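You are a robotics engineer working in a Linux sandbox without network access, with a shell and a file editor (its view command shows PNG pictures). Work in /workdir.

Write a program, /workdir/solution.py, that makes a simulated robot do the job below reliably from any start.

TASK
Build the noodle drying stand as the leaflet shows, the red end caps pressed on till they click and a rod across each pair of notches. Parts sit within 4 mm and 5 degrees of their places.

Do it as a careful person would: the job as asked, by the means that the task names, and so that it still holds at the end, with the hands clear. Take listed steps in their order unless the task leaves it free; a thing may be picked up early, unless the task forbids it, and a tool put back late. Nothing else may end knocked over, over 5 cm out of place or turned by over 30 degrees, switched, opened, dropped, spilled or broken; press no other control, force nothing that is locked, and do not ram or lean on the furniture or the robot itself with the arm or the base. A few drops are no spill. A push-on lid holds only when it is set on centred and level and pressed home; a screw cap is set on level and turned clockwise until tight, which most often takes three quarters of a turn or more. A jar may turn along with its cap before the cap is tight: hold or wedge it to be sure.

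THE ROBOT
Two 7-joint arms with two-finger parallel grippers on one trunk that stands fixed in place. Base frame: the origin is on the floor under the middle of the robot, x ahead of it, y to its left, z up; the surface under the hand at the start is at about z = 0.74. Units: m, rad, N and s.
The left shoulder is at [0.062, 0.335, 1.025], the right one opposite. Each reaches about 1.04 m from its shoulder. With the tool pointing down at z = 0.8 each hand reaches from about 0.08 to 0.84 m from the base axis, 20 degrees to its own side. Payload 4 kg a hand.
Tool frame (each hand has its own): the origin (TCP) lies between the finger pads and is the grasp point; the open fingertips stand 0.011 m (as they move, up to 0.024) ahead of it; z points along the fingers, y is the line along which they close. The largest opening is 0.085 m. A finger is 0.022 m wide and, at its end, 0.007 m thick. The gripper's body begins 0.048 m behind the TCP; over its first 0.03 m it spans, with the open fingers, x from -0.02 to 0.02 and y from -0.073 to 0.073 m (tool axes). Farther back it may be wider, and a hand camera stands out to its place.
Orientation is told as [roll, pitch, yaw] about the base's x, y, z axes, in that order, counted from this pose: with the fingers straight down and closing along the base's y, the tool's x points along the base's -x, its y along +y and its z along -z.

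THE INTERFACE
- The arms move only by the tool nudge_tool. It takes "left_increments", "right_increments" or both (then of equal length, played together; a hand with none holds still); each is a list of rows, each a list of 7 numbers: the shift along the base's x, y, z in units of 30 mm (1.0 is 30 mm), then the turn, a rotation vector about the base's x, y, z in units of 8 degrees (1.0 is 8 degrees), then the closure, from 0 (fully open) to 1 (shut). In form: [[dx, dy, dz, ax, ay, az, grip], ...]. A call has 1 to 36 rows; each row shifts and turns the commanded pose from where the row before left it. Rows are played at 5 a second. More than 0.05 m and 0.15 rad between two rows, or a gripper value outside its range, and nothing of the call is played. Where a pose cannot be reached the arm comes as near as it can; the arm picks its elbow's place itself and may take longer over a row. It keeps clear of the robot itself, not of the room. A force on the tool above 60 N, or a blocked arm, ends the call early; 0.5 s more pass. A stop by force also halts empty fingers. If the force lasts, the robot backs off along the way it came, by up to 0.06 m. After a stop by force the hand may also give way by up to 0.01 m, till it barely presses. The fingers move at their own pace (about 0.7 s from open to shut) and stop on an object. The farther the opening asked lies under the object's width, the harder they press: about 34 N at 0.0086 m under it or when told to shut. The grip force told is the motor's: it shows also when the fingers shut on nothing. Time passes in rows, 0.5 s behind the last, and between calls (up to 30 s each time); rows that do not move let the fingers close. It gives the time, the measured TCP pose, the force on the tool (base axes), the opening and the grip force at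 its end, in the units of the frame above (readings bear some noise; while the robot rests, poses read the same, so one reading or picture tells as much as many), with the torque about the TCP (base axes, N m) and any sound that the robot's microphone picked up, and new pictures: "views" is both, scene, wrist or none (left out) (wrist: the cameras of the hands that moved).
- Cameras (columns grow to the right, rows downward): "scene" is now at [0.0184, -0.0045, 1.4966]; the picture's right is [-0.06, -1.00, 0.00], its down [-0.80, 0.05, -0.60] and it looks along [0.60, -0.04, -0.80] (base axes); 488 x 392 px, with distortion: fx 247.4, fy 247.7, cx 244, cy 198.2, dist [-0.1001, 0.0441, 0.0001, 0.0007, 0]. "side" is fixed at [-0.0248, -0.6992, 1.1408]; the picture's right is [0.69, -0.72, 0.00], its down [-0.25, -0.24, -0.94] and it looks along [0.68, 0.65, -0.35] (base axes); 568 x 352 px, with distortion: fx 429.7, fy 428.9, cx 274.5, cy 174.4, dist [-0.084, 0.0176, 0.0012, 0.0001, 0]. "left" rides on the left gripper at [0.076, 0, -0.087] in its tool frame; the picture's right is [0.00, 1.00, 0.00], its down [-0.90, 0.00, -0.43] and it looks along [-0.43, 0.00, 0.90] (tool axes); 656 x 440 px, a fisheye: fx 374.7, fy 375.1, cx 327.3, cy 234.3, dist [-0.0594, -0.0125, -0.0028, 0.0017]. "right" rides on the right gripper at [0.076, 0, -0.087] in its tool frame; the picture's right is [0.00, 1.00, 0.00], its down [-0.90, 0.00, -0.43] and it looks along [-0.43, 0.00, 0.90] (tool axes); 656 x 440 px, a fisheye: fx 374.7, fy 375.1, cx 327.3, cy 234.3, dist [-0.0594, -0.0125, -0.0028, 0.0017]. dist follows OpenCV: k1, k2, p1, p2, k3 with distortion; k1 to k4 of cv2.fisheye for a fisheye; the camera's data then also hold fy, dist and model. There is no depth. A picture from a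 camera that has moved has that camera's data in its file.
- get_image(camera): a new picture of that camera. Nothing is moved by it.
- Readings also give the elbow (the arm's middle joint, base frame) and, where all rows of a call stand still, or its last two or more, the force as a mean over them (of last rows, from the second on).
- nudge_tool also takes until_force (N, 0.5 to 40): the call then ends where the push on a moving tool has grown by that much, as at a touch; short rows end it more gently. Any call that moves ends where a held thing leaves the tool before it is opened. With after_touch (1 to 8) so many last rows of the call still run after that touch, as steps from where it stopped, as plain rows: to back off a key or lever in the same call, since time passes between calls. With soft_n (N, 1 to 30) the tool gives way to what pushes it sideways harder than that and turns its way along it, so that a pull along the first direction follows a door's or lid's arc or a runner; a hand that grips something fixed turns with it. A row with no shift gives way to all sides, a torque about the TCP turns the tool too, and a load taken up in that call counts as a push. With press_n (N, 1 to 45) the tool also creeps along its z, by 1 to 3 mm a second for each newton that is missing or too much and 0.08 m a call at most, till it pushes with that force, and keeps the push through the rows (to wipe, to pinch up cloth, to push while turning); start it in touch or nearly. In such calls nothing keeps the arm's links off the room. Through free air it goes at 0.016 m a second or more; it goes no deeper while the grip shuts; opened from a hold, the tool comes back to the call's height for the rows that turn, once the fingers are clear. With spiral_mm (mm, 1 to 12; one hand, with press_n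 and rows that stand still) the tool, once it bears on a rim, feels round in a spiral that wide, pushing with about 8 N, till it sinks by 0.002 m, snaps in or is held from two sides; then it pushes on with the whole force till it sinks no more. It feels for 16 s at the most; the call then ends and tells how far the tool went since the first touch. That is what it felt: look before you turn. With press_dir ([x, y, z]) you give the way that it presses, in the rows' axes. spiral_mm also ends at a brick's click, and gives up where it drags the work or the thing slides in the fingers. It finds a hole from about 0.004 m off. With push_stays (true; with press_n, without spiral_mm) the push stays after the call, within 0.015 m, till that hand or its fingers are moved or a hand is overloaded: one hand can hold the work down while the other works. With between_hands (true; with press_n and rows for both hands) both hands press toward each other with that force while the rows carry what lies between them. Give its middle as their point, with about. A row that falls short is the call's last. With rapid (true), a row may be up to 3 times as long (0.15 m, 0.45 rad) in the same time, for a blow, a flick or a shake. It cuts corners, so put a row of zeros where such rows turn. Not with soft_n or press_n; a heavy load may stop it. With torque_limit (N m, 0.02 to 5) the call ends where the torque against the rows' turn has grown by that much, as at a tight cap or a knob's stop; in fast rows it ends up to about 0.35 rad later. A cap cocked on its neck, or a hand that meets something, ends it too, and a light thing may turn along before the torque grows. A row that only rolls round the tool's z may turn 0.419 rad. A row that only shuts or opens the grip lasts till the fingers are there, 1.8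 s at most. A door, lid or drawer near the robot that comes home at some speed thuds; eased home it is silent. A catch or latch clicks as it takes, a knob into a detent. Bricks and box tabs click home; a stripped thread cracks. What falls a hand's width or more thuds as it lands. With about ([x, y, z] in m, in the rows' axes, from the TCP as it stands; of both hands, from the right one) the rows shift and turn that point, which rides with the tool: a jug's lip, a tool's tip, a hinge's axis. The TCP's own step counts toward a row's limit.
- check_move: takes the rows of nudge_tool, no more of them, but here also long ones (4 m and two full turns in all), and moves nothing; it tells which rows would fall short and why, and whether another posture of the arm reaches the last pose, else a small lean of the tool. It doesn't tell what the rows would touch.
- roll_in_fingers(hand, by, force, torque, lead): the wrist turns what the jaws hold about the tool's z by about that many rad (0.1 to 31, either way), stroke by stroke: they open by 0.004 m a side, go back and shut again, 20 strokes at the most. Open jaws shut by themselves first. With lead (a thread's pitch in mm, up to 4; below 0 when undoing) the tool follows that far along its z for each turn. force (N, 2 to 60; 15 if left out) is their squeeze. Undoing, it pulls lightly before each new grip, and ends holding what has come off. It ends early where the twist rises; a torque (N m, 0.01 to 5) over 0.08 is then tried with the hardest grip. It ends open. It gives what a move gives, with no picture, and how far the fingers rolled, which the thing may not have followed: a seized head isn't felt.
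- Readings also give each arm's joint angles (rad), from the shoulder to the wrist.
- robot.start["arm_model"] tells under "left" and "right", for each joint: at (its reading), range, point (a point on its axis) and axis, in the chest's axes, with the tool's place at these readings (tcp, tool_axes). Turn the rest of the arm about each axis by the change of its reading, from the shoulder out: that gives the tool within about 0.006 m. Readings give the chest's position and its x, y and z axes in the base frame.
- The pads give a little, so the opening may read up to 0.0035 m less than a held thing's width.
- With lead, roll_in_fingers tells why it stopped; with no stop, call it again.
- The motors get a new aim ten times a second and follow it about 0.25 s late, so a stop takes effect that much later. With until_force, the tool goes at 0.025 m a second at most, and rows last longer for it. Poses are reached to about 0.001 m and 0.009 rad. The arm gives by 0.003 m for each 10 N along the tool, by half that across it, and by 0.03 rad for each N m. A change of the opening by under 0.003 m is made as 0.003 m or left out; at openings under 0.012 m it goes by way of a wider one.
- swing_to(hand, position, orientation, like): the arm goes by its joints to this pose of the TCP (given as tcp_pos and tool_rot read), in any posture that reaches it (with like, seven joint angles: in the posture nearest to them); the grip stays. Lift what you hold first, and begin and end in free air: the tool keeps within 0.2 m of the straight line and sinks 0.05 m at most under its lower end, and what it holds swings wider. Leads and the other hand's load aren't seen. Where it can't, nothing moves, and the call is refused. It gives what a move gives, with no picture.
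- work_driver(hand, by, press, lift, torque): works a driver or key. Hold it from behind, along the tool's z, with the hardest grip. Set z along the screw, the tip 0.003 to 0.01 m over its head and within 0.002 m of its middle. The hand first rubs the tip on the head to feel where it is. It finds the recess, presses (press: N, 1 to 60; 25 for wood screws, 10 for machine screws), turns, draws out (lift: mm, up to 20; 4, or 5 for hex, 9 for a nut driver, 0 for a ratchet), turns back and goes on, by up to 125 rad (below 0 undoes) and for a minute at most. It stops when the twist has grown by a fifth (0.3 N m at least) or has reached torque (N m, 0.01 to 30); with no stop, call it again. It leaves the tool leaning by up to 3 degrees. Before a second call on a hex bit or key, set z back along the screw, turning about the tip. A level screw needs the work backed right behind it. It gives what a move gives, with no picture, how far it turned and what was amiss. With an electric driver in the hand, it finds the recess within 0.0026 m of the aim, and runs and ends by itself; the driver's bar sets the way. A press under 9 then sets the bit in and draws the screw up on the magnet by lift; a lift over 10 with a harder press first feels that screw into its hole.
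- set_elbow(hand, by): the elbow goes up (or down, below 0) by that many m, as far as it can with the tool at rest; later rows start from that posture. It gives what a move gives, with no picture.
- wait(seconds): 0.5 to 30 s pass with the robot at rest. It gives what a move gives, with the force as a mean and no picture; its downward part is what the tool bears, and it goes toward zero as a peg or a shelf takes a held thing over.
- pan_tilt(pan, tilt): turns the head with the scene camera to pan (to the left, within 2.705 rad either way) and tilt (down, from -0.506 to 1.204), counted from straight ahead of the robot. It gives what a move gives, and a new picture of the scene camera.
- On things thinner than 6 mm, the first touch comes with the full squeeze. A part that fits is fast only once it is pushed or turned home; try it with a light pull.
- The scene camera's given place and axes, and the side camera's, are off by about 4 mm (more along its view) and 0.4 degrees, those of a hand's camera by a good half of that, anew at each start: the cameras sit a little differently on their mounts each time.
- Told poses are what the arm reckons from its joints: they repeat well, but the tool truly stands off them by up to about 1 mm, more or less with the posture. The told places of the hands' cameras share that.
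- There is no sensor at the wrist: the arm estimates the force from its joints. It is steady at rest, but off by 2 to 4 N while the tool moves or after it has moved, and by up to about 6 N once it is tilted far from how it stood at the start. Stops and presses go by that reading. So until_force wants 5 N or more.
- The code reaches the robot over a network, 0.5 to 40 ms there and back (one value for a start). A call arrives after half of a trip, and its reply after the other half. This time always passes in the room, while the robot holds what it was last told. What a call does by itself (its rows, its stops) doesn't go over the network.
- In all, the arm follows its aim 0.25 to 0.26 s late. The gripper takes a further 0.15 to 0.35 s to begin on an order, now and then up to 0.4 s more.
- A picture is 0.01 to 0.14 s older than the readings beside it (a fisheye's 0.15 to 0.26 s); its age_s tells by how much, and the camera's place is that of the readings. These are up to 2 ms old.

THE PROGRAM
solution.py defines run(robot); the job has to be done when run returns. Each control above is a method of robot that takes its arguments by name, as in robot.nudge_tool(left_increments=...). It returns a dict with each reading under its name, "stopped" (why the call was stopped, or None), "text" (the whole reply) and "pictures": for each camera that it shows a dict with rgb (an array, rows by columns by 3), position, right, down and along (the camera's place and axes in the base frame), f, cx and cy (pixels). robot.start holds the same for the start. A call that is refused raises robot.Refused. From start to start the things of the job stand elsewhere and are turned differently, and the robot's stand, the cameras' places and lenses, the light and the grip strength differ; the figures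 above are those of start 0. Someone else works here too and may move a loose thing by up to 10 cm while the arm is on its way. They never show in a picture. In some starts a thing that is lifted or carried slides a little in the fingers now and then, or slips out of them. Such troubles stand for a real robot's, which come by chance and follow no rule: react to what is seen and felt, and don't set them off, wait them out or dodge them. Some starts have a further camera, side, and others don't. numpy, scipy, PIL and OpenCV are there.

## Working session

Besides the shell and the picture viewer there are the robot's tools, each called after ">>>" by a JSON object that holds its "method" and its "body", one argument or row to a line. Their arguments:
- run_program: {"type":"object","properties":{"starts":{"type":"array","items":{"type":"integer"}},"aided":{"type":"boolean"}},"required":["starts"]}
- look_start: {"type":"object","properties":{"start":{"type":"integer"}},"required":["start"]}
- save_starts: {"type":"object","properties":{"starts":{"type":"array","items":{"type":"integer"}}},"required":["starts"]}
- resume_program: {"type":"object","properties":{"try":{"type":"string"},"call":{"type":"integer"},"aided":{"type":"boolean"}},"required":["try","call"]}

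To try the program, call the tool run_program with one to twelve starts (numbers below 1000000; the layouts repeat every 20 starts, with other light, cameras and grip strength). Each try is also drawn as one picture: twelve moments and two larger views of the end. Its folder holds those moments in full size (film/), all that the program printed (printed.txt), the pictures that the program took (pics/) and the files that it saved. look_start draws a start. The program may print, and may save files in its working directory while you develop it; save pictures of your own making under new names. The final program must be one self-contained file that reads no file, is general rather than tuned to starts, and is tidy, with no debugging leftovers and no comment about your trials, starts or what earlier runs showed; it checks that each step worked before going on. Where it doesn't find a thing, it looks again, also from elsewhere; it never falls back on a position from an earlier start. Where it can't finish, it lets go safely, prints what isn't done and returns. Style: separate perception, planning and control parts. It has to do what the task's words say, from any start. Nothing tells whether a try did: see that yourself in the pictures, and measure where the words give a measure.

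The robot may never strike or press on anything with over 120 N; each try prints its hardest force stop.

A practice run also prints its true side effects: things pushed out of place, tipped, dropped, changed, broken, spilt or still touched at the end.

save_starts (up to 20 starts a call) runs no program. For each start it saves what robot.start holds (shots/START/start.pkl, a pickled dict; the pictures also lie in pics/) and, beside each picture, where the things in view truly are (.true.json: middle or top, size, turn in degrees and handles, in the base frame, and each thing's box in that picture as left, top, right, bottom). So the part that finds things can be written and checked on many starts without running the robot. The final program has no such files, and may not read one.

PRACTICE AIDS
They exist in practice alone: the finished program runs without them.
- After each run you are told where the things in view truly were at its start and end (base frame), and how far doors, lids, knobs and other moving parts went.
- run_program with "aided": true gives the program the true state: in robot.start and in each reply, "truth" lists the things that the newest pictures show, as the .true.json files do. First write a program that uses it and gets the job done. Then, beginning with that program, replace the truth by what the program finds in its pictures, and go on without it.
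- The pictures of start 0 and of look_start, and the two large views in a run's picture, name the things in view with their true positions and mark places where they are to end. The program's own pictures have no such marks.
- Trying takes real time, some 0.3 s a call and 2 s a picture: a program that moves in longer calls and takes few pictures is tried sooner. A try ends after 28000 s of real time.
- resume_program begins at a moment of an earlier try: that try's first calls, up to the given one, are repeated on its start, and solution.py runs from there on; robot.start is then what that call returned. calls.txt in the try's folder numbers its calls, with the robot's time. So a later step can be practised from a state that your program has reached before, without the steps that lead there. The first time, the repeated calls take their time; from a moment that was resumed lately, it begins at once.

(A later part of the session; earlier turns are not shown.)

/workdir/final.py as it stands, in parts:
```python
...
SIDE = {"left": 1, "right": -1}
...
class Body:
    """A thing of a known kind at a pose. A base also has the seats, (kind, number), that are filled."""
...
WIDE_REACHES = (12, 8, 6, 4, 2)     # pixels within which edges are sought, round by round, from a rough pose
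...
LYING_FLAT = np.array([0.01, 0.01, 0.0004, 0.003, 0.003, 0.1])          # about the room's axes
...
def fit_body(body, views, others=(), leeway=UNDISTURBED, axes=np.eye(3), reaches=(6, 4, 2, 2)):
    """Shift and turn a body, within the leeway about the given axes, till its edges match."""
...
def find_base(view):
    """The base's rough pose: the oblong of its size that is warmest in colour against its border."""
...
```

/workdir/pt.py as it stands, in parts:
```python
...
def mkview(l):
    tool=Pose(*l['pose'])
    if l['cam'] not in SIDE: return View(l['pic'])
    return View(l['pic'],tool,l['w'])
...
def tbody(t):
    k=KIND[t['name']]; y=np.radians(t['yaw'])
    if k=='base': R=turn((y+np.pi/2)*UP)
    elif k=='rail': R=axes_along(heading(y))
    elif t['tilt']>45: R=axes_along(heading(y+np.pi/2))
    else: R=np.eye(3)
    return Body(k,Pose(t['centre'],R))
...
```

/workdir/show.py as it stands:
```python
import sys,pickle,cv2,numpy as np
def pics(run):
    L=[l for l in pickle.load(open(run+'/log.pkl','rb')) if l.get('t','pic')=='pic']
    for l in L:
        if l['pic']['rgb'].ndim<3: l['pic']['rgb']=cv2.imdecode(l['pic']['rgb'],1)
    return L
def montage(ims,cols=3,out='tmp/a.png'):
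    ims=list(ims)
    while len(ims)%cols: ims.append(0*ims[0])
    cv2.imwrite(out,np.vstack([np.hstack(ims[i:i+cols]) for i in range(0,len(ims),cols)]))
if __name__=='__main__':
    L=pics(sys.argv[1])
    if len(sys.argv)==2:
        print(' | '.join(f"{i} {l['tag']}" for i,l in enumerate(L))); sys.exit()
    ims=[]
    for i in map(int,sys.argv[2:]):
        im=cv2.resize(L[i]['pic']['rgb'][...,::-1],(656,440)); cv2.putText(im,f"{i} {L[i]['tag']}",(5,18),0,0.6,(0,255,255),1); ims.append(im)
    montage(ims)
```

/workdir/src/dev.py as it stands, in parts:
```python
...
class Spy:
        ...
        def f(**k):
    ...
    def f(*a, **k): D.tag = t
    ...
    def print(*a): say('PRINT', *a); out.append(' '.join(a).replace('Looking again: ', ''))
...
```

View /workdir/runs/033_start604/film.png

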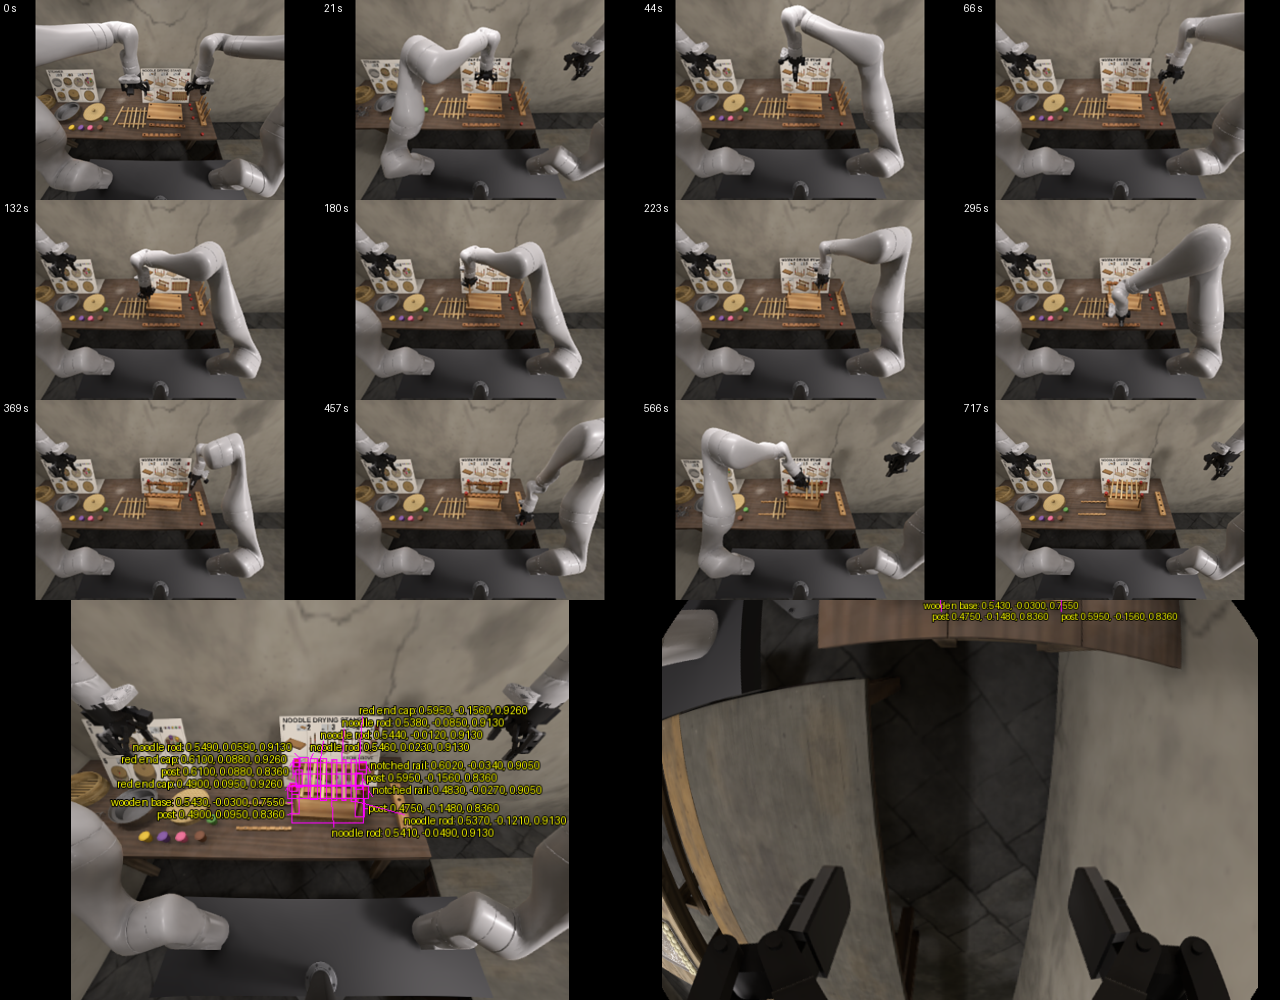

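>>> {"method": "run_program", "body": {
  "starts": [616,617,618,619,620,623,626,629,643,657,658,659],
  "aided": true
}}

```text
start 616: the program ran to its end; ended at 708 s after 416 calls; force stops 0; side effects: none; picture: runs/034_start616/film.png
truly, at the start (base frame, m): wooden base middle [0.535, 0.058, 0.755], turned -89.0 degrees; post middle [0.608, -0.237, 0.831], turned -90.0 degrees; post middle [0.553, -0.237, 0.831], turned -90.0 degrees; post middle [0.498, -0.237, 0.831], turned -90.0 degrees; post middle [0.443, -0.237, 0.831], turned -90.0 degrees; notched rail middle [0.426, 0.057, 0.75], turned -90.0 degrees; notched rail middle [0.361, 0.034, 0.75], turned -87.0 degrees; noodle rod middle [0.483, 0.234, 0.758], turned -90.0 degrees; noodle rod middle [0.483, 0.27, 0.758], turned -90.0 degrees; noodle rod middle [0.501, 0.305, 0.758], turned -89.0 degrees; noodle rod middle [0.483, 0.34, 0.758], turned -90.0 degrees; noodle rod middle [0.483, 0.378, 0.758], turned -90.0 degrees; noodle rod middle [0.494, 0.44, 0.746], turned -90.0 degrees; red end cap middle [0.755, -0.287, 0.751], turned 168.0 degrees; red end cap middle [0.535, -0.152, 0.751], turned 103.0 degrees; red end cap middle [0.472, -0.14, 0.751], turned -100.0 degrees
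truly, at the end (base frame, m): wooden base middle [0.535, 0.057, 0.755], turned -89.0 degrees; post middle [0.476, -0.065, 0.836], turned -89.0 degrees; post middle [0.594, 0.18, 0.836], turned -75.0 degrees; post middle [0.597, -0.064, 0.836], turned -89.0 degrees; post middle [0.474, 0.178, 0.836], turned -84.0 degrees; notched rail middle [0.475, 0.057, 0.905], turned -89.0 degrees; notched rail middle [0.595, 0.058, 0.905], turned -89.0 degrees; noodle rod middle [0.534, 0.148, 0.913], turned -89.0 degrees; noodle rod middle [0.534, 0.111, 0.913], turned -89.0 degrees; noodle rod middle [0.535, 0.075, 0.913], turned -90.0 degrees; noodle rod middle [0.536, 0.039, 0.913], turned -89.0 degrees; noodle rod middle [0.534, 0.003, 0.913], turned -89.0 degrees; noodle rod middle [0.536, -0.033, 0.913], turned -89.0 degrees; red end cap middle [0.597, -0.064, 0.926], turned -161.0 degrees; red end cap middle [0.473, 0.178, 0.926], turned 15.0 degrees; red end cap middle [0.476, -0.065, 0.926], turned -100.0 degrees
The stand is built. cpu 105 pics 120

start 617: the program ran to its end; ended at 710 s after 411 calls; force stops 0; side effects: none; picture: runs/034_start617/film.png
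truly, at the start (base frame, m): wooden base middle [0.48, -0.143, 0.755], turned 90.0 degrees; post middle [0.558, -0.437, 0.831], turned -90.0 degrees; post middle [0.503, -0.437, 0.831], turned -90.0 degrees; post middle [0.448, -0.437, 0.831], turned -90.0 degrees; post middle [0.393, -0.437, 0.831], turned -90.0 degrees; notched rail middle [0.36, -0.134, 0.75], turned 95.0 degrees; notched rail middle [0.298, -0.181, 0.75], turned -88.0 degrees; noodle rod middle [0.433, 0.034, 0.758], turned -90.0 degrees; noodle rod middle [0.433, 0.07, 0.758], turned -90.0 degrees; noodle rod middle [0.433, 0.106, 0.758], turned -90.0 degrees; noodle rod middle [0.433, 0.14, 0.758], turned -90.0 degrees; noodle rod middle [0.49, 0.179, 0.758], turned -89.0 degrees; noodle rod middle [0.537, 0.246, 0.746], turned -95.0 degrees; red end cap middle [0.529, -0.315, 0.751], turned 97.0 degrees; red end cap middle [0.525, -0.363, 0.751], turned -148.0 degrees; red end cap middle [0.368, -0.309, 0.751], turned -104.0 degrees
truly, at the end (base frame, m): wooden base middle [0.48, -0.143, 0.755], turned 90.0 degrees; post middle [0.539, -0.266, 0.836], turned -90.0 degrees; post middle [0.541, -0.021, 0.836], turned -83.0 degrees; post middle [0.421, -0.02, 0.836], turned -91.0 degrees; post middle [0.419, -0.265, 0.836], turned -88.0 degrees; notched rail middle [0.54, -0.143, 0.905], turned 89.0 degrees; notched rail middle [0.42, -0.142, 0.905], turned -91.0 degrees; noodle rod middle [0.481, -0.089, 0.913], turned -90.0 degrees; noodle rod middle [0.479, -0.161, 0.913], turned -90.0 degrees; noodle rod middle [0.479, -0.197, 0.913], turned -91.0 degrees; noodle rod middle [0.479, -0.053, 0.913], turned -90.0 degrees; noodle rod middle [0.479, -0.125, 0.913], turned -91.0 degrees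; noodle rod middle [0.478, -0.233, 0.913], turned -91.0 degrees; red end cap middle [0.42, -0.02, 0.926], turned 71.0 degrees; red end cap middle [0.541, -0.021, 0.926], turned -147.0 degrees; red end cap middle [0.419, -0.265, 0.928], turned -104.0 degrees
a cap is not where it was. | The stand is built. cpu 123 pics 121

start 618: the program ran to its end; ended at 796 s after 451 calls; force stops 0; side effects: none; picture: runs/034_start618/film.png
truly, at the start (base frame, m): wooden base middle [0.44, -0.144, 0.755], turned -88.0 degrees; post middle [0.508, -0.437, 0.831], turned -90.0 degrees; post middle [0.453, -0.437, 0.831], turned -90.0 degrees; post middle [0.398, -0.437, 0.831], turned -90.0 degrees; post middle [0.343, -0.437, 0.831], turned -90.0 degrees; notched rail middle [0.31, -0.133, 0.75], turned -90.0 degrees; notched rail middle [0.262, -0.164, 0.75], turned -94.0 degrees; noodle rod middle [0.383, 0.034, 0.758], turned -90.0 degrees; noodle rod middle [0.383, 0.07, 0.758], turned -90.0 degrees; noodle rod middle [0.383, 0.106, 0.758], turned -90.0 degrees; noodle rod middle [0.383, 0.14, 0.758], turned -90.0 degrees; noodle rod middle [0.383, 0.178, 0.758], turned -90.0 degrees; noodle rod middle [0.471, 0.25, 0.746], turned -105.0 degrees; red end cap middle [0.597, -0.404, 0.751], turned -103.0 degrees; red end cap middle [0.401, -0.35, 0.751], turned 160.0 degrees; red end cap middle [0.35, -0.337, 0.751], turned -93.0 degrees
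truly, at the end (base frame, m): wooden base middle [0.44, -0.144, 0.755], turned -88.0 degrees; post middle [0.496, -0.021, 0.836], turned -88.0 degrees; post middle [0.376, -0.024, 0.836], turned -88.0 degrees; post middle [0.503, -0.264, 0.836], turned -87.0 degrees; post middle [0.383, -0.268, 0.836], turned -88.0 degrees; notched rail middle [0.38, -0.146, 0.905], turned -88.0 degrees; notched rail middle [0.5, -0.142, 0.905], turned -88.0 degrees; noodle rod middle [0.438, -0.126, 0.913], turned -88.0 degrees; noodle rod middle [0.441, -0.198, 0.913], turned -88.0 degrees; noodle rod middle [0.438, -0.054, 0.913], turned -88.0 degrees; noodle rod middle [0.439, -0.09, 0.913], turned 92.0 degrees; noodle rod middle [0.441, -0.162, 0.913], turned -88.0 degrees; noodle rod middle [0.443, -0.234, 0.913], turned -88.0 degrees; red end cap middle [0.376, -0.024, 0.926], turned -102.0 degrees; red end cap middle [0.496, -0.021, 0.926], turned 132.0 degrees; red end cap middle [0.503, -0.265, 0.926], turned -121.0 degrees
a rail does not go into its seat. | The stand is built. cpu 158 pics 130

start 619: the program ran to its end; ended at 651 s after 411 calls; force stops 0; side effects: none; picture: runs/034_start619/film.png
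truly, at the start (base frame, m): wooden base middle [0.581, -0.108, 0.755], turned -86.0 degrees; post middle [0.658, -0.387, 0.831], turned -90.0 degrees; post middle [0.603, -0.387, 0.831], turned -90.0 degrees; post middle [0.548, -0.387, 0.831], turned -90.0 degrees; post middle [0.493, -0.387, 0.831], turned -90.0 degrees; notched rail middle [0.457, -0.097, 0.75], turned -87.0 degrees; notched rail middle [0.393, -0.082, 0.75], turned -86.0 degrees; noodle rod middle [0.535, 0.083, 0.758], turned -91.0 degrees; noodle rod middle [0.533, 0.12, 0.758], turned -90.0 degrees; noodle rod middle [0.533, 0.156, 0.758], turned -90.0 degrees; noodle rod middle [0.533, 0.19, 0.758], turned -90.0 degrees; noodle rod middle [0.533, 0.228, 0.758], turned -90.0 degrees; noodle rod middle [0.509, 0.303, 0.746], turned -92.0 degrees; red end cap middle [0.746, -0.414, 0.751], turned 140.0 degrees; red end cap middle [0.589, -0.312, 0.751], turned 131.0 degrees; red end cap middle [0.456, -0.266, 0.751], turned 177.0 degrees
truly, at the end (base frame, m): wooden base middle [0.581, -0.108, 0.755], turned -86.0 degrees; post middle [0.53, -0.234, 0.836], turned -86.0 degrees; post middle [0.65, -0.225, 0.836], turned -85.0 degrees; post middle [0.513, 0.01, 0.836], turned -86.0 degrees; post middle [0.632, 0.018, 0.836], turned -86.0 degrees; notched rail middle [0.641, -0.103, 0.905], turned -86.0 degrees; notched rail middle [0.522, -0.111, 0.905], turned -86.0 degrees; noodle rod middle [0.574, -0.017, 0.913], turned -86.0 degrees; noodle rod middle [0.577, -0.054, 0.913], turned -86.0 degrees; noodle rod middle [0.581, -0.089, 0.913], turned -86.0 degrees; noodle rod middle [0.584, -0.125, 0.913], turned -86.0 degrees; noodle rod middle [0.587, -0.198, 0.913], turned -86.0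 degrees; noodle rod middle [0.585, -0.161, 0.913], turned -86.0 degrees; red end cap middle [0.53, -0.234, 0.926], turned 174.0 degrees; red end cap middle [0.513, 0.01, 0.926], turned 106.0 degrees; red end cap middle [0.65, -0.225, 0.926], turned -149.0 degrees
a rail is not where it was. | The stand is built. cpu 86 pics 121

start 620: the program ran to its end; ended at 926 s after 555 calls; force stops 0; side effects: none; picture: runs/034_start620/film.png
truly, at the start (base frame, m): wooden base middle [0.576, -0.102, 0.755], turned -93.0 degrees; post middle [0.658, -0.387, 0.831], turned -90.0 degrees; post middle [0.603, -0.387, 0.831], turned -90.0 degrees; post middle [0.548, -0.387, 0.831], turned -90.0 degrees; post middle [0.493, -0.387, 0.831], turned -90.0 degrees; notched rail middle [0.455, -0.122, 0.75], turned -87.0 degrees; notched rail middle [0.403, -0.025, 0.75], turned -90.0 degrees; noodle rod middle [0.555, 0.085, 0.758], turned -90.0 degrees; noodle rod middle [0.529, 0.119, 0.758], turned -91.0 degrees; noodle rod middle [0.533, 0.156, 0.758], turned -90.0 degrees; noodle rod middle [0.533, 0.19, 0.758], turned -90.0 degrees; noodle rod middle [0.533, 0.228, 0.758], turned -90.0 degrees; noodle rod middle [0.562, 0.31, 0.746], turned -95.0 degrees; red end cap middle [0.784, -0.343, 0.751], turned -34.0 degrees; red end cap middle [0.543, -0.286, 0.751], turned 85.0 degrees; red end cap middle [0.409, -0.278, 0.751], turned -101.0 degrees
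truly, at the end (base frame, m): wooden base middle [0.576, -0.102, 0.755], turned -93.0 degrees; post middle [0.509, -0.22, 0.836], turned -93.0 degrees; post middle [0.629, -0.227, 0.836], turned -93.0 degrees; post middle [0.524, 0.024, 0.836], turned -93.0 degrees; post middle [0.644, 0.017, 0.836], turned -94.0 degrees; notched rail middle [0.636, -0.105, 0.905], turned -94.0 degrees; notched rail middle [0.517, -0.098, 0.905], turned -93.0 degrees; noodle rod middle [0.58, -0.048, 0.913], turned -94.0 degrees; noodle rod middle [0.582, -0.012, 0.913], turned -94.0 degrees; noodle rod middle [0.577, -0.084, 0.913], turned -93.0 degrees; noodle rod middle [0.576, -0.12, 0.913], turned -94.0 degrees; noodle rod middle [0.573, -0.156, 0.913], turned -93.0 degrees; noodle rod middle [0.572, -0.192, 0.913], turned -94.0 degrees; red end cap middle [0.509, -0.22, 0.928], turned -7.0 degrees; red end cap middle [0.629, -0.227, 0.928], turned 51.0 degrees; red end cap middle [0.524, 0.023, 0.926], turned -106.0 degrees
the right hand's camera did not make out the base. | the right hand's camera did not make out the base. | the right hand's camera did not make out the base. | the right hand's camera did not make out the base. | the right hand's camera did not make out the base. | the right hand's camera did not make out the base. | a rod is not where it was. | The stand is built. cpu 112 pics 200

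start 623: the program ran to its end; ended at 724 s after 420 calls; force stops 0; side effects: none; picture: runs/034_start623/film.png
truly, at the start (base frame, m): wooden base middle [0.482, -0.115, 0.755], turned -86.0 degrees; post middle [0.558, -0.387, 0.831], turned -90.0 degrees; post middle [0.503, -0.387, 0.831], turned -90.0 degrees; post middle [0.448, -0.387, 0.831], turned -90.0 degrees; post middle [0.393, -0.387, 0.831], turned -90.0 degrees; notched rail middle [0.361, -0.097, 0.75], turned -90.0 degrees; notched rail middle [0.295, -0.124, 0.75], turned -87.0 degrees; noodle rod middle [0.433, 0.084, 0.758], turned -90.0 degrees; noodle rod middle [0.433, 0.12, 0.758], turned -90.0 degrees; noodle rod middle [0.433, 0.156, 0.758], turned -90.0 degrees; noodle rod middle [0.427, 0.192, 0.758], turned -91.0 degrees; noodle rod middle [0.433, 0.228, 0.758], turned -90.0 degrees; noodle rod middle [0.375, 0.296, 0.746], turned -107.0 degrees; red end cap middle [0.538, -0.342, 0.751], turned 18.0 degrees; red end cap middle [0.462, -0.304, 0.751], turned -82.0 degrees; red end cap middle [0.34, -0.317, 0.751], turned 172.0 degrees
truly, at the end (base frame, m): wooden base middle [0.482, -0.115, 0.755], turned -86.0 degrees; post middle [0.55, -0.232, 0.836], turned -86.0 degrees; post middle [0.534, 0.011, 0.836], turned -86.0 degrees; post middle [0.415, 0.003, 0.836], turned -87.0 degrees; post middle [0.43, -0.24, 0.836], turned -86.0 degrees; notched rail middle [0.542, -0.111, 0.905], turned -86.0 degrees; notched rail middle [0.422, -0.119, 0.905], turned -86.0 degrees; noodle rod middle [0.476, -0.026, 0.913], turned -86.0 degrees; noodle rod middle [0.481, -0.097, 0.913], turned -87.0 degrees; noodle rod middle [0.483, -0.133, 0.913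], turned -87.0 degrees; noodle rod middle [0.485, -0.169, 0.913], turned -86.0 degrees; noodle rod middle [0.488, -0.204, 0.913], turned -86.0 degrees; noodle rod middle [0.478, -0.061, 0.913], turned -86.0 degrees; red end cap middle [0.415, 0.003, 0.926], turned 21.0 degrees; red end cap middle [0.534, 0.01, 0.928], turned -108.0 degrees; red end cap middle [0.55, -0.232, 0.926], turned 116.0 degrees
a rail is not where it was. | The stand is built. cpu 115 pics 129

start 626: the program ran to its end; ended at 731 s after 407 calls; force stops 0; side effects: none; picture: runs/034_start626/film.png
truly, at the start (base frame, m): wooden base middle [0.433, -0.133, 0.755], turned -92.0 degrees; post middle [0.508, -0.437, 0.831], turned -90.0 degrees; post middle [0.453, -0.437, 0.831], turned -90.0 degrees; post middle [0.398, -0.437, 0.831], turned -90.0 degrees; post middle [0.343, -0.437, 0.831], turned -90.0 degrees; notched rail middle [0.314, -0.157, 0.75], turned -88.0 degrees; notched rail middle [0.246, -0.19, 0.75], turned -88.0 degrees; noodle rod middle [0.383, 0.034, 0.758], turned -90.0 degrees; noodle rod middle [0.39, 0.07, 0.758], turned -90.0 degrees; noodle rod middle [0.404, 0.106, 0.758], turned -89.0 degrees; noodle rod middle [0.383, 0.14, 0.758], turned -90.0 degrees; noodle rod middle [0.374, 0.175, 0.758], turned -90.0 degrees; noodle rod middle [0.387, 0.261, 0.746], turned -85.0 degrees; red end cap middle [0.429, -0.37, 0.751], turned -22.0 degrees; red end cap middle [0.394, -0.325, 0.751], turned -113.0 degrees; red end cap middle [0.34, -0.351, 0.751], turned -101.0 degrees
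truly, at the end (base frame, m): wooden base middle [0.433, -0.133, 0.755], turned -92.0 degrees; post middle [0.496, -0.013, 0.836], turned -92.0 degrees; post middle [0.376, -0.009, 0.836], turned -92.0 degrees; post middle [0.489, -0.257, 0.836], turned -92.0 degrees; post middle [0.369, -0.253, 0.836], turned -77.0 degrees; notched rail middle [0.493, -0.135, 0.905], turned -92.0 degrees; notched rail middle [0.373, -0.131, 0.905], turned -92.0 degrees; noodle rod middle [0.434, -0.042, 0.913], turned -92.0 degrees; noodle rod middle [0.435, -0.079, 0.913], turned -92.0 degrees; noodle rod middle [0.433, -0.115, 0.913], turned -92.0 degrees; noodle rod middle [0.433, -0.151, 0.913], turned -92.0 degrees; noodle rod middle [0.433, -0.187, 0.913], turned -92.0 degrees; noodle rod middle [0.43, -0.223, 0.913], turned -92.0 degrees; red end cap middle [0.496, -0.013, 0.926], turned -23.0 degrees; red end cap middle [0.376, -0.009, 0.926], turned -174.0 degrees; red end cap middle [0.489, -0.257, 0.926], turned 167.0 degrees
The stand is built. cpu 135 pics 117

start 629: the program ran to its end; ended at 1139 s after 607 calls; force stops 0; side effects: none; picture: runs/034_start629/film.png
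truly, at the start (base frame, m): wooden base middle [0.533, -0.047, 0.755], turned -90.0 degrees; post middle [0.608, -0.337, 0.831], turned -90.0 degrees; post middle [0.553, -0.337, 0.831], turned -90.0 degrees; post middle [0.498, -0.337, 0.831], turned -90.0 degrees; post middle [0.443, -0.337, 0.831], turned -90.0 degrees; notched rail middle [0.417, -0.065, 0.75], turned -93.0 degrees; notched rail middle [0.345, -0.139, 0.75], turned -90.0 degrees; noodle rod middle [0.482, 0.132, 0.758], turned -90.0 degrees; noodle rod middle [0.471, 0.17, 0.758], turned -91.0 degrees; noodle rod middle [0.483, 0.206, 0.758], turned -90.0 degrees; noodle rod middle [0.545, 0.241, 0.758], turned -87.0 degrees; noodle rod middle [0.483, 0.278, 0.758], turned -90.0 degrees; noodle rod middle [0.483, 0.312, 0.758], turned -90.0 degrees; red end cap middle [0.568, -0.266, 0.751], turned -119.0 degrees; red end cap middle [0.396, -0.273, 0.751], turned 114.0 degrees; red end cap middle [0.458, -0.283, 0.751], turned -103.0 degrees
truly, at the end (base frame, m): wooden base middle [0.533, -0.047, 0.755], turned -90.0 degrees; post middle [0.473, -0.169, 0.836], turned -81.0 degrees; post middle [0.473, 0.075, 0.836], turned -94.0 degrees; post middle [0.593, 0.075, 0.836], turned -89.0 degrees; post middle [0.593, -0.169, 0.836], turned -88.0 degrees; notched rail middle [0.473, -0.047, 0.905], turned -90.0 degrees; notched rail middle [0.593, -0.047, 0.905], turned -90.0 degrees; noodle rod middle [0.533, 0.043, 0.913], turned -90.0 degrees; noodle rod middle [0.533, 0.006, 0.913], turned -90.0 degrees; noodle rod middle [0.534, -0.029, 0.913], turned -90.0 degrees; noodle rod middle [0.533, -0.066, 0.913], turned -90.0 degrees; noodle rod middle [0.532, -0.101, 0.913], turned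 -90.0 degrees; noodle rod middle [0.533, -0.137, 0.913], turned -90.0 degrees; red end cap middle [0.594, 0.074, 0.928], turned -118.0 degrees; red end cap middle [0.593, -0.169, 0.926], turned 113.0 degrees; red end cap middle [0.473, 0.075, 0.926], turned -106.0 degrees
a cap slipped out of the fingers. | a cap does not go into its seat. | a cap slipped out of the fingers. | The stand is built. cpu 138 pics 189

start 643: the program ran to its end; ended at 634 s after 381 calls; force stops 0; side effects: none; picture: runs/034_start643/film.png
truly, at the start (base frame, m): wooden base middle [0.482, -0.115, 0.755], turned -86.0 degrees; post middle [0.558, -0.387, 0.831], turned -90.0 degrees; post middle [0.503, -0.387, 0.831], turned -90.0 degrees; post middle [0.448, -0.387, 0.831], turned -90.0 degrees; post middle [0.393, -0.387, 0.831], turned -90.0 degrees; notched rail middle [0.361, -0.097, 0.75], turned -90.0 degrees; notched rail middle [0.295, -0.124, 0.75], turned -87.0 degrees; noodle rod middle [0.433, 0.084, 0.758], turned -90.0 degrees; noodle rod middle [0.433, 0.12, 0.758], turned -90.0 degrees; noodle rod middle [0.433, 0.156, 0.758], turned -90.0 degrees; noodle rod middle [0.427, 0.192, 0.758], turned -91.0 degrees; noodle rod middle [0.433, 0.228, 0.758], turned -90.0 degrees; noodle rod middle [0.375, 0.296, 0.746], turned -107.0 degrees; red end cap middle [0.538, -0.342, 0.751], turned 18.0 degrees; red end cap middle [0.462, -0.304, 0.751], turned -82.0 degrees; red end cap middle [0.34, -0.317, 0.751], turned 172.0 degrees
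truly, at the end (base frame, m): wooden base middle [0.483, -0.113, 0.755], turned -86.0 degrees; post middle [0.551, -0.23, 0.836], turned -86.0 degrees; post middle [0.535, 0.013, 0.836], turned -79.0 degrees; post middle [0.415, 0.005, 0.836], turned -87.0 degrees; post middle [0.431, -0.239, 0.836], turned -86.0 degrees; notched rail middle [0.543, -0.109, 0.905], turned -86.0 degrees; notched rail middle [0.423, -0.117, 0.905], turned -86.0 degrees; noodle rod middle [0.478, -0.023, 0.913], turned -86.0 degrees; noodle rod middle [0.482, -0.095, 0.913], turned -86.0 degrees; noodle rod middle [0.483, -0.131, 0.913], turned -86.0 degrees; noodle rod middle [0.486, -0.167, 0.913], turned -86.0 degrees; noodle rod middle [0.49, -0.203, 0.913], turned -86.0 degrees; noodle rod middle [0.479, -0.059, 0.913], turned -86.0 degrees; red end cap middle [0.431, -0.239, 0.926], turned 22.0 degrees; red end cap middle [0.535, 0.012, 0.928], turned -108.0 degrees; red end cap middle [0.415, 0.004, 0.926], turned 116.0 degrees
The stand is built. cpu 78 pics 110

start 657: the program ran to its end; ended at 781 s after 423 calls; force stops 0; side effects: none; picture: runs/034_start657/film.png
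truly, at the start (base frame, m): wooden base middle [0.48, -0.143, 0.755], turned 90.0 degrees; post middle [0.558, -0.437, 0.831], turned -90.0 degrees; post middle [0.503, -0.437, 0.831], turned -90.0 degrees; post middle [0.448, -0.437, 0.831], turned -90.0 degrees; post middle [0.393, -0.437, 0.831], turned -90.0 degrees; notched rail middle [0.36, -0.134, 0.75], turned 95.0 degrees; notched rail middle [0.298, -0.181, 0.75], turned -88.0 degrees; noodle rod middle [0.433, 0.034, 0.758], turned -90.0 degrees; noodle rod middle [0.433, 0.07, 0.758], turned -90.0 degrees; noodle rod middle [0.433, 0.106, 0.758], turned -90.0 degrees; noodle rod middle [0.433, 0.14, 0.758], turned -90.0 degrees; noodle rod middle [0.49, 0.179, 0.758], turned -89.0 degrees; noodle rod middle [0.537, 0.246, 0.746], turned -95.0 degrees; red end cap middle [0.529, -0.315, 0.751], turned 97.0 degrees; red end cap middle [0.525, -0.363, 0.751], turned -148.0 degrees; red end cap middle [0.369, -0.308, 0.751], turned -103.0 degrees
truly, at the end (base frame, m): wooden base middle [0.48, -0.142, 0.755], turned 89.0 degrees; post middle [0.539, -0.265, 0.836], turned -91.0 degrees; post middle [0.541, -0.021, 0.836], turned -88.0 degrees; post middle [0.422, -0.019, 0.836], turned -83.0 degrees; post middle [0.419, -0.264, 0.836], turned -91.0 degrees; notched rail middle [0.54, -0.143, 0.905], turned 89.0 degrees; notched rail middle [0.421, -0.142, 0.905], turned -91.0 degrees; noodle rod middle [0.479, -0.125, 0.913], turned -90.0 degrees; noodle rod middle [0.479, -0.196, 0.913], turned -91.0 degrees; noodle rod middle [0.481, -0.052, 0.913], turned -90.0 degrees; noodle rod middle [0.48, -0.089, 0.913], turned -90.0 degrees; noodle rod middle [0.48, -0.16, 0.913], turned -91.0 degrees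; noodle rod middle [0.478, -0.232, 0.913], turned -91.0 degrees; red end cap middle [0.421, -0.019, 0.926], turned 101.0 degrees; red end cap middle [0.541, -0.021, 0.926], turned -148.0 degrees; red end cap middle [0.419, -0.264, 0.928], turned -105.0 degrees
a rod has shifted in the fingers. | The stand is built. cpu 143 pics 123

start 658: the program ran to its end; ended at 754 s after 412 calls; force stops 0; side effects: none; picture: runs/034_start658/film.png
truly, at the start (base frame, m): wooden base middle [0.44, -0.144, 0.755], turned -88.0 degrees; post middle [0.508, -0.437, 0.831], turned -90.0 degrees; post middle [0.453, -0.437, 0.831], turned -90.0 degrees; post middle [0.398, -0.437, 0.831], turned -90.0 degrees; post middle [0.343, -0.437, 0.831], turned -90.0 degrees; notched rail middle [0.31, -0.133, 0.75], turned -90.0 degrees; notched rail middle [0.262, -0.164, 0.75], turned -94.0 degrees; noodle rod middle [0.383, 0.034, 0.758], turned -90.0 degrees; noodle rod middle [0.383, 0.07, 0.758], turned -90.0 degrees; noodle rod middle [0.383, 0.106, 0.758], turned -90.0 degrees; noodle rod middle [0.383, 0.14, 0.758], turned -90.0 degrees; noodle rod middle [0.383, 0.178, 0.758], turned -90.0 degrees; noodle rod middle [0.471, 0.25, 0.746], turned -105.0 degrees; red end cap middle [0.597, -0.403, 0.751], turned -103.0 degrees; red end cap middle [0.401, -0.349, 0.751], turned 160.0 degrees; red end cap middle [0.35, -0.336, 0.751], turned -93.0 degrees
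truly, at the end (base frame, m): wooden base middle [0.44, -0.144, 0.755], turned -88.0 degrees; post middle [0.496, -0.02, 0.836], turned -88.0 degrees; post middle [0.376, -0.024, 0.836], turned -88.0 degrees; post middle [0.503, -0.264, 0.836], turned -89.0 degrees; post middle [0.384, -0.268, 0.836], turned -88.0 degrees; notched rail middle [0.38, -0.146, 0.905], turned -88.0 degrees; notched rail middle [0.499, -0.143, 0.905], turned -88.0 degrees; noodle rod middle [0.438, -0.09, 0.913], turned -89.0 degrees; noodle rod middle [0.441, -0.199, 0.913], turned -89.0 degrees; noodle rod middle [0.439, -0.126, 0.913], turned -88.0 degrees; noodle rod middle [0.437, -0.055, 0.913], turned -89.0 degrees; noodle rod middle [0.44, -0.163, 0.913], turned -89.0 degrees; noodle rod middle [0.443, -0.234, 0.913], turned -89.0 degrees; red end cap middle [0.376, -0.024, 0.926], turned -72.0 degrees; red end cap middle [0.496, -0.02, 0.926], turned 102.0 degrees; red end cap middle [0.503, -0.264, 0.926], turned -122.0 degrees
a cap is not where it was. | The stand is built. cpu 155 pics 121

start 659: the program ran to its end; ended at 627 s after 388 calls; force stops 0; side effects: none; picture: runs/034_start659/film.png
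truly, at the start (base frame, m): wooden base middle [0.581, -0.108, 0.755], turned -86.0 degrees; post middle [0.658, -0.387, 0.831], turned -90.0 degrees; post middle [0.603, -0.387, 0.831], turned -90.0 degrees; post middle [0.548, -0.387, 0.831], turned -90.0 degrees; post middle [0.493, -0.387, 0.831], turned -90.0 degrees; notched rail middle [0.457, -0.097, 0.75], turned -87.0 degrees; notched rail middle [0.393, -0.082, 0.75], turned -86.0 degrees; noodle rod middle [0.535, 0.083, 0.758], turned -91.0 degrees; noodle rod middle [0.533, 0.12, 0.758], turned -90.0 degrees; noodle rod middle [0.533, 0.156, 0.758], turned -90.0 degrees; noodle rod middle [0.533, 0.19, 0.758], turned -90.0 degrees; noodle rod middle [0.533, 0.228, 0.758], turned -90.0 degrees; noodle rod middle [0.509, 0.303, 0.746], turned -92.0 degrees; red end cap middle [0.746, -0.414, 0.751], turned 140.0 degrees; red end cap middle [0.589, -0.312, 0.751], turned 131.0 degrees; red end cap middle [0.456, -0.266, 0.751], turned 177.0 degrees
truly, at the end (base frame, m): wooden base middle [0.58, -0.106, 0.755], turned -87.0 degrees; post middle [0.527, -0.231, 0.836], turned -87.0 degrees; post middle [0.647, -0.225, 0.836], turned -87.0 degrees; post middle [0.514, 0.012, 0.836], turned -80.0 degrees; post middle [0.633, 0.019, 0.836], turned -87.0 degrees; notched rail middle [0.64, -0.102, 0.905], turned -87.0 degrees; notched rail middle [0.521, -0.11, 0.905], turned -87.0 degrees; noodle rod middle [0.576, -0.017, 0.913], turned -87.0 degrees; noodle rod middle [0.58, -0.088, 0.913], turned -86.0 degrees; noodle rod middle [0.582, -0.124, 0.913], turned -87.0 degrees; noodle rod middle [0.584, -0.16, 0.913], turned -87.0 degrees; noodle rod middle [0.586, -0.196, 0.913], turned -86.0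 degrees; noodle rod middle [0.578, -0.052, 0.913], turned 93.0 degrees; red end cap middle [0.527, -0.231, 0.926], turned 172.0 degrees; red end cap middle [0.514, 0.012, 0.926], turned 135.0 degrees; red end cap middle [0.647, -0.225, 0.926], turned -151.0 degrees
The stand is built. cpu 78 pics 110
```

```bash
cd /workdir && cat > t18.py <<'E'
# calibration view quality: t18.py runs...
exec(open('pt.py').read())
for r in sys.argv[1:]:
    L=pics(r); base=tbody([t for t in L[0]['truth'] if t['name']=='wooden base'][0]).pose
    for h in SIDE:
        V=[mkview(l) for l in L[:20] if l['cam']==h]
        loose = LYING_FLAT + [0.01, 0.01, 0.005, 0, 0, 0]
        rough=[fit_body(Body("base", find_base(v)), [v], (), LYING_FLAT, reaches=WIDE_REACHES).sides for v in V[:5]]
        F=[fit_body(Body('base',base),[v],(),loose,reaches=WIDE_REACHES) for v in V]
        print(r[-12:],h[0],' '.join('%2d'%(99*s) for s in rough),'|',' '.join('%2d/%d'%(99*f.sides,f.count) for f in F),'used',sum(f.sides>0.8 and f.count>60 for f in F))
E
ls -d runs/033_* runs/034_* runs/025_* runs/024_* | xargs -P 8 -n 3 python t18.py > tmp/o18.txt; sort -k18 tmp/o18.txt | awk '{print $NF}' | sort | uniq -c; grep "used [0-5]" tmp/o18.txt; grep 620 tmp/o18.txt; head -3 tmp/o18.txt; python show.py runs/034_start620 10 11 12 13 14 15
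```

```text
     96 10
024_start535 l 97 98 98 98 98 | 97/190 98/190 98/187 98/181 98/188 98/190 97/148 97/130 98/190 96/78 used 10
024_start535 r 98 98 97 98 98 | 98/190 98/190 97/187 98/188 98/188 98/190 97/147 97/117 98/190 96/78 used 10
024_start536 l 97 98 98 98 98 | 97/190 98/190 98/188 98/188 98/188 98/190 97/161 97/114 98/190 96/77 used 10
024_start536 r 98 98 98 98 98 | 98/190 98/190 98/188 98/190 98/185 96/190 97/148 97/113 98/190 96/76 used 10
024_start538 l 98 97 98 98 98 | 98/190 96/190 98/188 98/187 98/186 98/190 97/149 97/125 98/190 96/75 used 10
024_start538 r 98 98 98 98 98 | 98/190 98/190 98/187 98/190 98/188 98/190 97/150 97/109 97/190 96/77 used 10
024_start529 l 78 74 81 44 44 | 98/190 98/190 98/187 98/190 98/188 98/190 97/169 97/116 98/190 96/78 used 10
024_start529 r 90 98 98 88 87 | 98/190 98/190 98/189 98/189 97/188 98/190 97/158 97/116 98/190 96/76 used 10
024_start531 l 98 98 98 98 98 | 98/190 98/190 98/189 98/190 98/187 98/190 97/149 97/108 98/190 96/75 used 10
024_start531 r 98 98 98 98 98 | 98/190 98/190 98/187 98/187 98/186 98/190 97/152 97/126 98/190 96/77 used 10
024_start533 l 98 92 98 98 98 | 98/190 94/190 98/186 98/186 98/187 98/190 97/150 97/115 98/190 96/77 used 10
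024_start533 r 98 97 98 98 98 | 98/190 97/190 98/187 98/188 98/188 98/190 97/149 97/114 98/190 96/78 used 10
024_start524 l 97 98 98 97 97 | 97/190 98/190 98/190 98/190 98/186 98/190 97/149 97/124 98/190 96/75 used 10
024_start524 r 98 98 92 98 98 | 98/190 98/190 97/186 98/187 98/185 97/190 97/152 97/120 98/190 96/76 used 10
024_start527 l 98 98 98 98 97 | 98/190 98/190 98/187 98/187 97/186 98/190 97/153 97/122 98/190 96/76 used 10
024_start527 r 98 96 98 98 98 | 98/190 98/190 98/189 98/190 98/187 98/190 97/149 97/109 97/190 96/76 used 10
024_start528 l 98 98 98 98 98 | 98/190 97/190 98/188 98/184 98/187 98/190 97/151 97/123 98/190 96/76 used 10
024_start528 r 98 98 98 98 98 | 98/190 98/190 98/188 98/187 98/186 94/190 97/150 97/116 98/190 96/77 used 10
025_start554 l 98 98 87 96 96 | 98/190 98/190 98/185 98/187 96/189 98/190 97/158 97/118 98/190 96/77 used 10
025_start554 r 98 98 98 98 98 | 98/190 98/190 98/187 98/186 98/187 97/190 97/148 97/120 98/190 96/77 used 10
025_start557 l 98 97 98 98 98 | 98/190 97/190 98/186 98/181 98/189 98/190 97/152 97/133 98/190 96/78 used 10
025_start557 r 98 98 57 98 92 | 98/190 98/190 98/188 98/187 98/185 97/190 97/152 97/115 97/190 96/75 used 10
025_start559 l 10 98 98 98 98 | 98/190 98/190 98/187 98/186 98/185 98/190 97/150 97/121 98/190 96/76 used 10
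025_start559 r 98 98 98 98 98 | 98/190 98/190 98/187 98/187 98/188 98/190 97/147 97/108 98/190 96/76 used 10
025_start546 l 98 98 98 98 97 | 98/190 98/190 98/190 98/188 97/183 98/190 97/144 96/115 98/190 96/74 used 10
025_start546 r 98 98 85 85 95 | 98/190 98/190 98/185 97/186 98/186 98/190 97/148 97/117 98/190 96/77 used 10
025_start550 l 98 98 98 98 98 | 98/190 98/190 98/189 98/190 98/184 98/190 97/151 97/107 98/190 96/74 used 10
025_start550 r 98 98 98 98 98 | 98/190 98/190 98/187 98/187 98/186 97/190 97/152 97/119 98/190 96/76 used 10
025_start552 l 98 98 98 98 98 | 98/190 98/190 98/189 98/186 98/189 98/190 97/153 97/120 98/190 96/75 used 10
025_start552 r 82 98 47 80 81 | 98/190 98/190 98/187 98/186 98/184 98/190 97/148 97/121 98/190 96/76 used 10
025_start570 l 98 98 98 97 98 | 98/190 98/190 98/185 97/186 98/188 98/190 97/155 97/123 98/190 96/78 used 10
025_start570 r 97 96 97 97 98 | 98/190 98/190 97/189 98/190 98/187 98/190 97/156 97/118 98/190 96/77 used 10
025_start572 l 98 98 98 98 98 | 98/190 98/190 98/186 98/187 98/190 98/190 97/147 97/110 98/190 96/77 used 10
025_start572 r 98 98 98 98 98 | 98/190 98/190 98/186 98/186 98/186 98/190 97/151 97/129 98/190 96/76 used 10
025_start579 l 98 98 98 98 98 | 98/190 98/190 98/189 98/187 98/183 98/190 97/150 97/124 98/190 96/75 used 10
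025_start579 r 98 98 98 98 98 | 98/190 98/190 98/187 98/190 98/188 97/190 97/157 97/113 98/190 96/76 used 10
025_start523 l 98 97 98 98 98 | 98/190 97/190 98/185 98/186 98/190 98/190 97/158 97/128 98/190 96/78 used 10
025_start523 r 91 92 84 66 61 | 98/190 97/190 98/188 98/187 98/187 98/190 97/152 97/121 98/190 96/77 used 10
025_start540 l 98 98 98 98 98 | 98/190 98/190 98/188 98/190 98/189 98/190 97/146 97/107 98/190 96/76 used 10
025_start540 r 98 98 98 98 98 | 98/190 98/190 98/187 98/187 98/187 98/190 97/154 97/124 98/190 96/77 used 10
025_start545 l 97 98 98 98 98 | 97/190 98/190 98/186 98/178 98/186 98/190 97/153 97/131 98/190 96/77 used 10
025_start545 r 98 98 97 98 98 | 98/190 98/190 97/187 98/190 98/185 98/190 97/150 97/113 97/190 96/77 used 10
024_start521 l 98 98 98 98 98 | 98/190 98/190 98/189 98/187 98/188 98/190 97/145 97/115 98/190 96/75 used 10
024_start521 r 33 84 47 45 17 | 98/190 98/190 98/186 98/187 98/185 97/190 97/151 97/122 98/190 96/76 used 10
024_start522 l 98 92 57 70 83 | 98/190 98/190 98/190 98/188 97/187 98/190 97/148 97/128 98/190 96/75 used 10
024_start522 r 98 98 98 98 98 | 98/190 98/190 98/186 98/186 98/185 98/190 97/150 97/120 97/190 96/77 used 10
024_start523 l 98 97 98 98 98 | 98/190 97/190 98/185 98/186 98/190 98/190 97/154 97/126 98/190 96/77 used 10
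024_start523 r 82 89 90 66 56 | 98/190 97/190 98/188 98/187 98/188 98/190 97/152 97/122 98/190 96/77 used 10
033_start601 l 98 98 98 98 98 | 98/190 98/190 98/190 98/187 98/187 98/190 97/147 97/108 98/190 96/75 used 10
033_start601 r 98 74 98 97 89 | 98/190 98/190 98/187 98/186 98/186 98/190 97/161 97/130 97/190 96/77 used 10
033_start602 l 98 98 98 98 98 | 98/190 98/190 98/184 98/190 98/190 98/190 97/157 97/116 98/190 96/79 used 10
033_start602 r 93 98 98 97 98 | 98/190 98/190 98/186 98/186 98/185 97/190 97/149 97/120 98/190 96/78 used 10
033_start604 l 98 98 98 98 98 | 98/190 98/190 98/187 98/183 98/186 98/190 97/150 97/124 98/190 96/76 used 10
033_start604 r 98 98 98 98 98 | 98/190 98/190 98/186 98/187 98/186 98/190 97/152 97/124 98/190 96/77 used 10
033_start610 l 98 98 98 98 98 | 98/190 98/190 98/189 98/190 98/185 98/190 97/151 97/107 98/190 96/74 used 10
033_start610 r 98 98 98 98 98 | 98/190 98/190 98/187 98/187 98/186 97/190 97/149 97/117 98/190 96/76 used 10
033_start611 l 98 98 98 98 98 | 98/190 98/190 98/188 98/186 98/187 98/190 97/155 97/121 98/190 96/76 used 10
033_start611 r 98 85 98 98 98 | 98/190 98/190 98/187 98/187 98/185 98/190 97/162 97/124 98/190 96/77 used 10
033_start612 l 98 98 98 98 98 | 98/190 98/190 98/188 98/190 98/189 98/190 97/151 97/106 98/190 96/76 used 10
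033_start612 r 53 76 59 50  8 | 98/190 98/190 98/187 98/186 96/188 98/190 97/158 97/130 98/190 96/78 used 10
033_start605 l 97 83 84 79 21 | 97/190 98/190 97/187 98/184 98/187 98/190 97/156 97/131 98/190 96/79 used 10
033_start605 r 98 98 97 98 98 | 98/190 98/190 97/189 98/190 98/188 97/190 97/148 97/108 98/190 96/76 used 10
033_start607 l 98 98 98 98 98 | 98/190 98/190 98/188 98/188 98/184 98/190 97/150 97/114 98/190 96/74 used 10
033_start607 r 98 98 98 98 98 | 98/190 98/190 98/189 98/190 98/187 97/190 97/147 97/109 97/190 96/76 used 10
033_start608 l 98 96 98 98 98 | 98/190 96/190 98/186 98/181 98/190 98/190 97/158 97/118 98/190 96/76 used 10
033_start608 r 98 98 98 98 98 | 98/190 98/190 98/188 98/189 98/187 98/190 97/154 97/117 98/190 96/76 used 10
033_start613 l 98 97 98 98 98 | 98/190 97/190 98/189 98/187 98/184 98/190 97/150 97/117 98/190 96/75 used 10
033_start613 r 98 95 98 98 98 | 98/190 96/190 98/187 98/187 98/187 97/190 97/150 97/118 97/190 96/78 used 10
033_start614 l 98 98 98 97 98 | 98/190 98/190 98/187 98/187 98/187 98/190 97/148 97/119 98/190 96/77 used 10
033_start614 r 98 98 90 98 94 | 98/190 98/190 98/187 98/187 98/186 98/190 97/150 97/115 98/190 96/74 used 10
033_start615 l 98 98 98 98 98 | 98/190 98/190 98/188 98/187 98/184 98/190 97/147 97/120 98/190 96/75 used 10
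033_start615 r 98 98 97 98 98 | 98/190 98/190 97/188 98/190 98/187 98/190 97/147 97/114 98/190 96/76 used 10
034_start616 l 98 97 98 98 98 | 98/190 97/190 98/185 98/183 98/190 98/190 97/156 97/130 98/190 96/78 used 10
034_start616 r 98 98 98 98 98 | 98/190 98/190 98/187 98/188 98/186 98/190 97/151 97/116 97/190 96/76 used 10
034_start617 l 98 98 98 98 98 | 98/190 97/190 98/186 98/186 98/190 98/190 97/149 97/119 98/190 96/78 used 10
034_start617 r 98 98 98 98 98 | 98/190 98/190 98/188 98/187 98/187 98/190 97/151 97/117 97/190 96/76 used 10
034_start618 l 98 98 98 98 98 | 98/190 98/190 98/189 98/188 98/188 98/190 97/152 97/120 98/190 96/73 used 10
034_start618 r 98 98 98 98 98 | 98/190 98/190 98/189 98/190 98/187 98/190 97/157 97/111 97/190 96/76 used 10
034_start626 l 98 98 98 98 98 | 98/190 98/190 98/188 98/190 98/188 98/190 97/159 97/108 98/190 96/76 used 10
034_start626 r 98 98 98 98 98 | 98/190 98/190 98/189 98/188 98/187 98/190 97/153 97/117 98/190 96/77 used 10
034_start629 l 96 98 98 80 98 | 98/190 98/190 98/189 98/187 98/187 98/190 96/151 97/121 98/190 96/76 used 10
034_start629 r 98 98 98 98 98 | 98/190 98/190 98/187 98/187 98/187 98/190 97/155 97/118 98/190 96/77 used 10
034_start643 l 98 98 98 98 96 | 98/190 98/190 98/186 98/183 96/188 98/190 97/151 97/130 98/190 96/76 used 10
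034_start643 r 98 97 98 98 98 | 98/190 98/190 98/189 98/187 98/186 98/190 97/146 97/122 98/190 96/77 used 10
034_start657 l 98 98 98 98 98 | 98/190 98/190 98/189 98/184 98/186 98/190 97/147 97/125 98/190 96/76 used 10
034_start657 r 98 98 98 98 98 | 98/190 98/190 98/187 98/188 98/186 98/190 97/150 97/119 97/190 96/77 used 10
034_start658 l 98 98 98 98 98 | 98/190 98/190 98/185 98/185 98/190 98/190 97/152 97/131 98/190 96/79 used 10
034_start658 r 98 98 98 98 98 | 98/190 98/190 98/189 98/190 98/187 98/190 97/158 97/108 97/190 96/76 used 10
034_start659 l 98 98 98 98 98 | 98/190 98/190 98/189 98/187 98/182 98/190 97/148 97/124 98/190 96/74 used 10
034_start659 r 98 98 98 98 98 | 98/190 98/190 98/187 98/187 98/188 96/190 97/145 97/118 98/190 96/79 used 10
034_start619 l 98 97 98 98 98 | 98/190 98/190 98/189 98/188 98/183 98/190 97/149 97/124 98/190 96/75 used 10
034_start619 r 98 98 98 98 98 | 98/190 98/190 98/188 98/186 98/187 98/190 97/145 97/119 98/190 96/77 used 10
034_start620 l 98 98 98 98 98 | 98/190 98/190 98/186 98/190 98/190 98/190 97/163 97/107 98/190 96/77 used 10
034_start620 r 52 60 51 51 16 | 98/190 98/190 98/186 98/187 97/188 98/190 95/166 97/130 98/190 96/77 used 10
034_start623 l 98 97 98 98 98 | 98/190 98/190 98/187 98/186 98/186 98/190 97/152 97/126 98/190 96/76 used 10
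034_start623 r 98 98 98 98 98 | 98/190 98/190 98/187 98/190 98/188 98/190 97/154 97/113 98/190 96/75 used 10
034_start620 l 98 98 98 98 98 | 98/190 98/190 98/186 98/190 98/190 98/190 97/163 97/107 98/190 96/77 used 10
034_start620 r 52 60 51 51 16 | 98/190 98/190 98/186 98/187 97/188 98/190 95/166 97/130 98/190 96/77 used 10
024_start535 l 97 98 98 98 98 | 97/190 98/190 98/187 98/181 98/188 98/190 97/148 97/130 98/190 96/78 used 10
024_start535 r 98 98 97 98 98 | 98/190 98/190 97/187 98/188 98/188 98/190 97/147 97/117 98/190 96/78 used 10
024_start536 l 97 98 98 98 98 | 97/190 98/190 98/188 98/188 98/188 98/190 97/161 97/114 98/190 96/77 used 10
```

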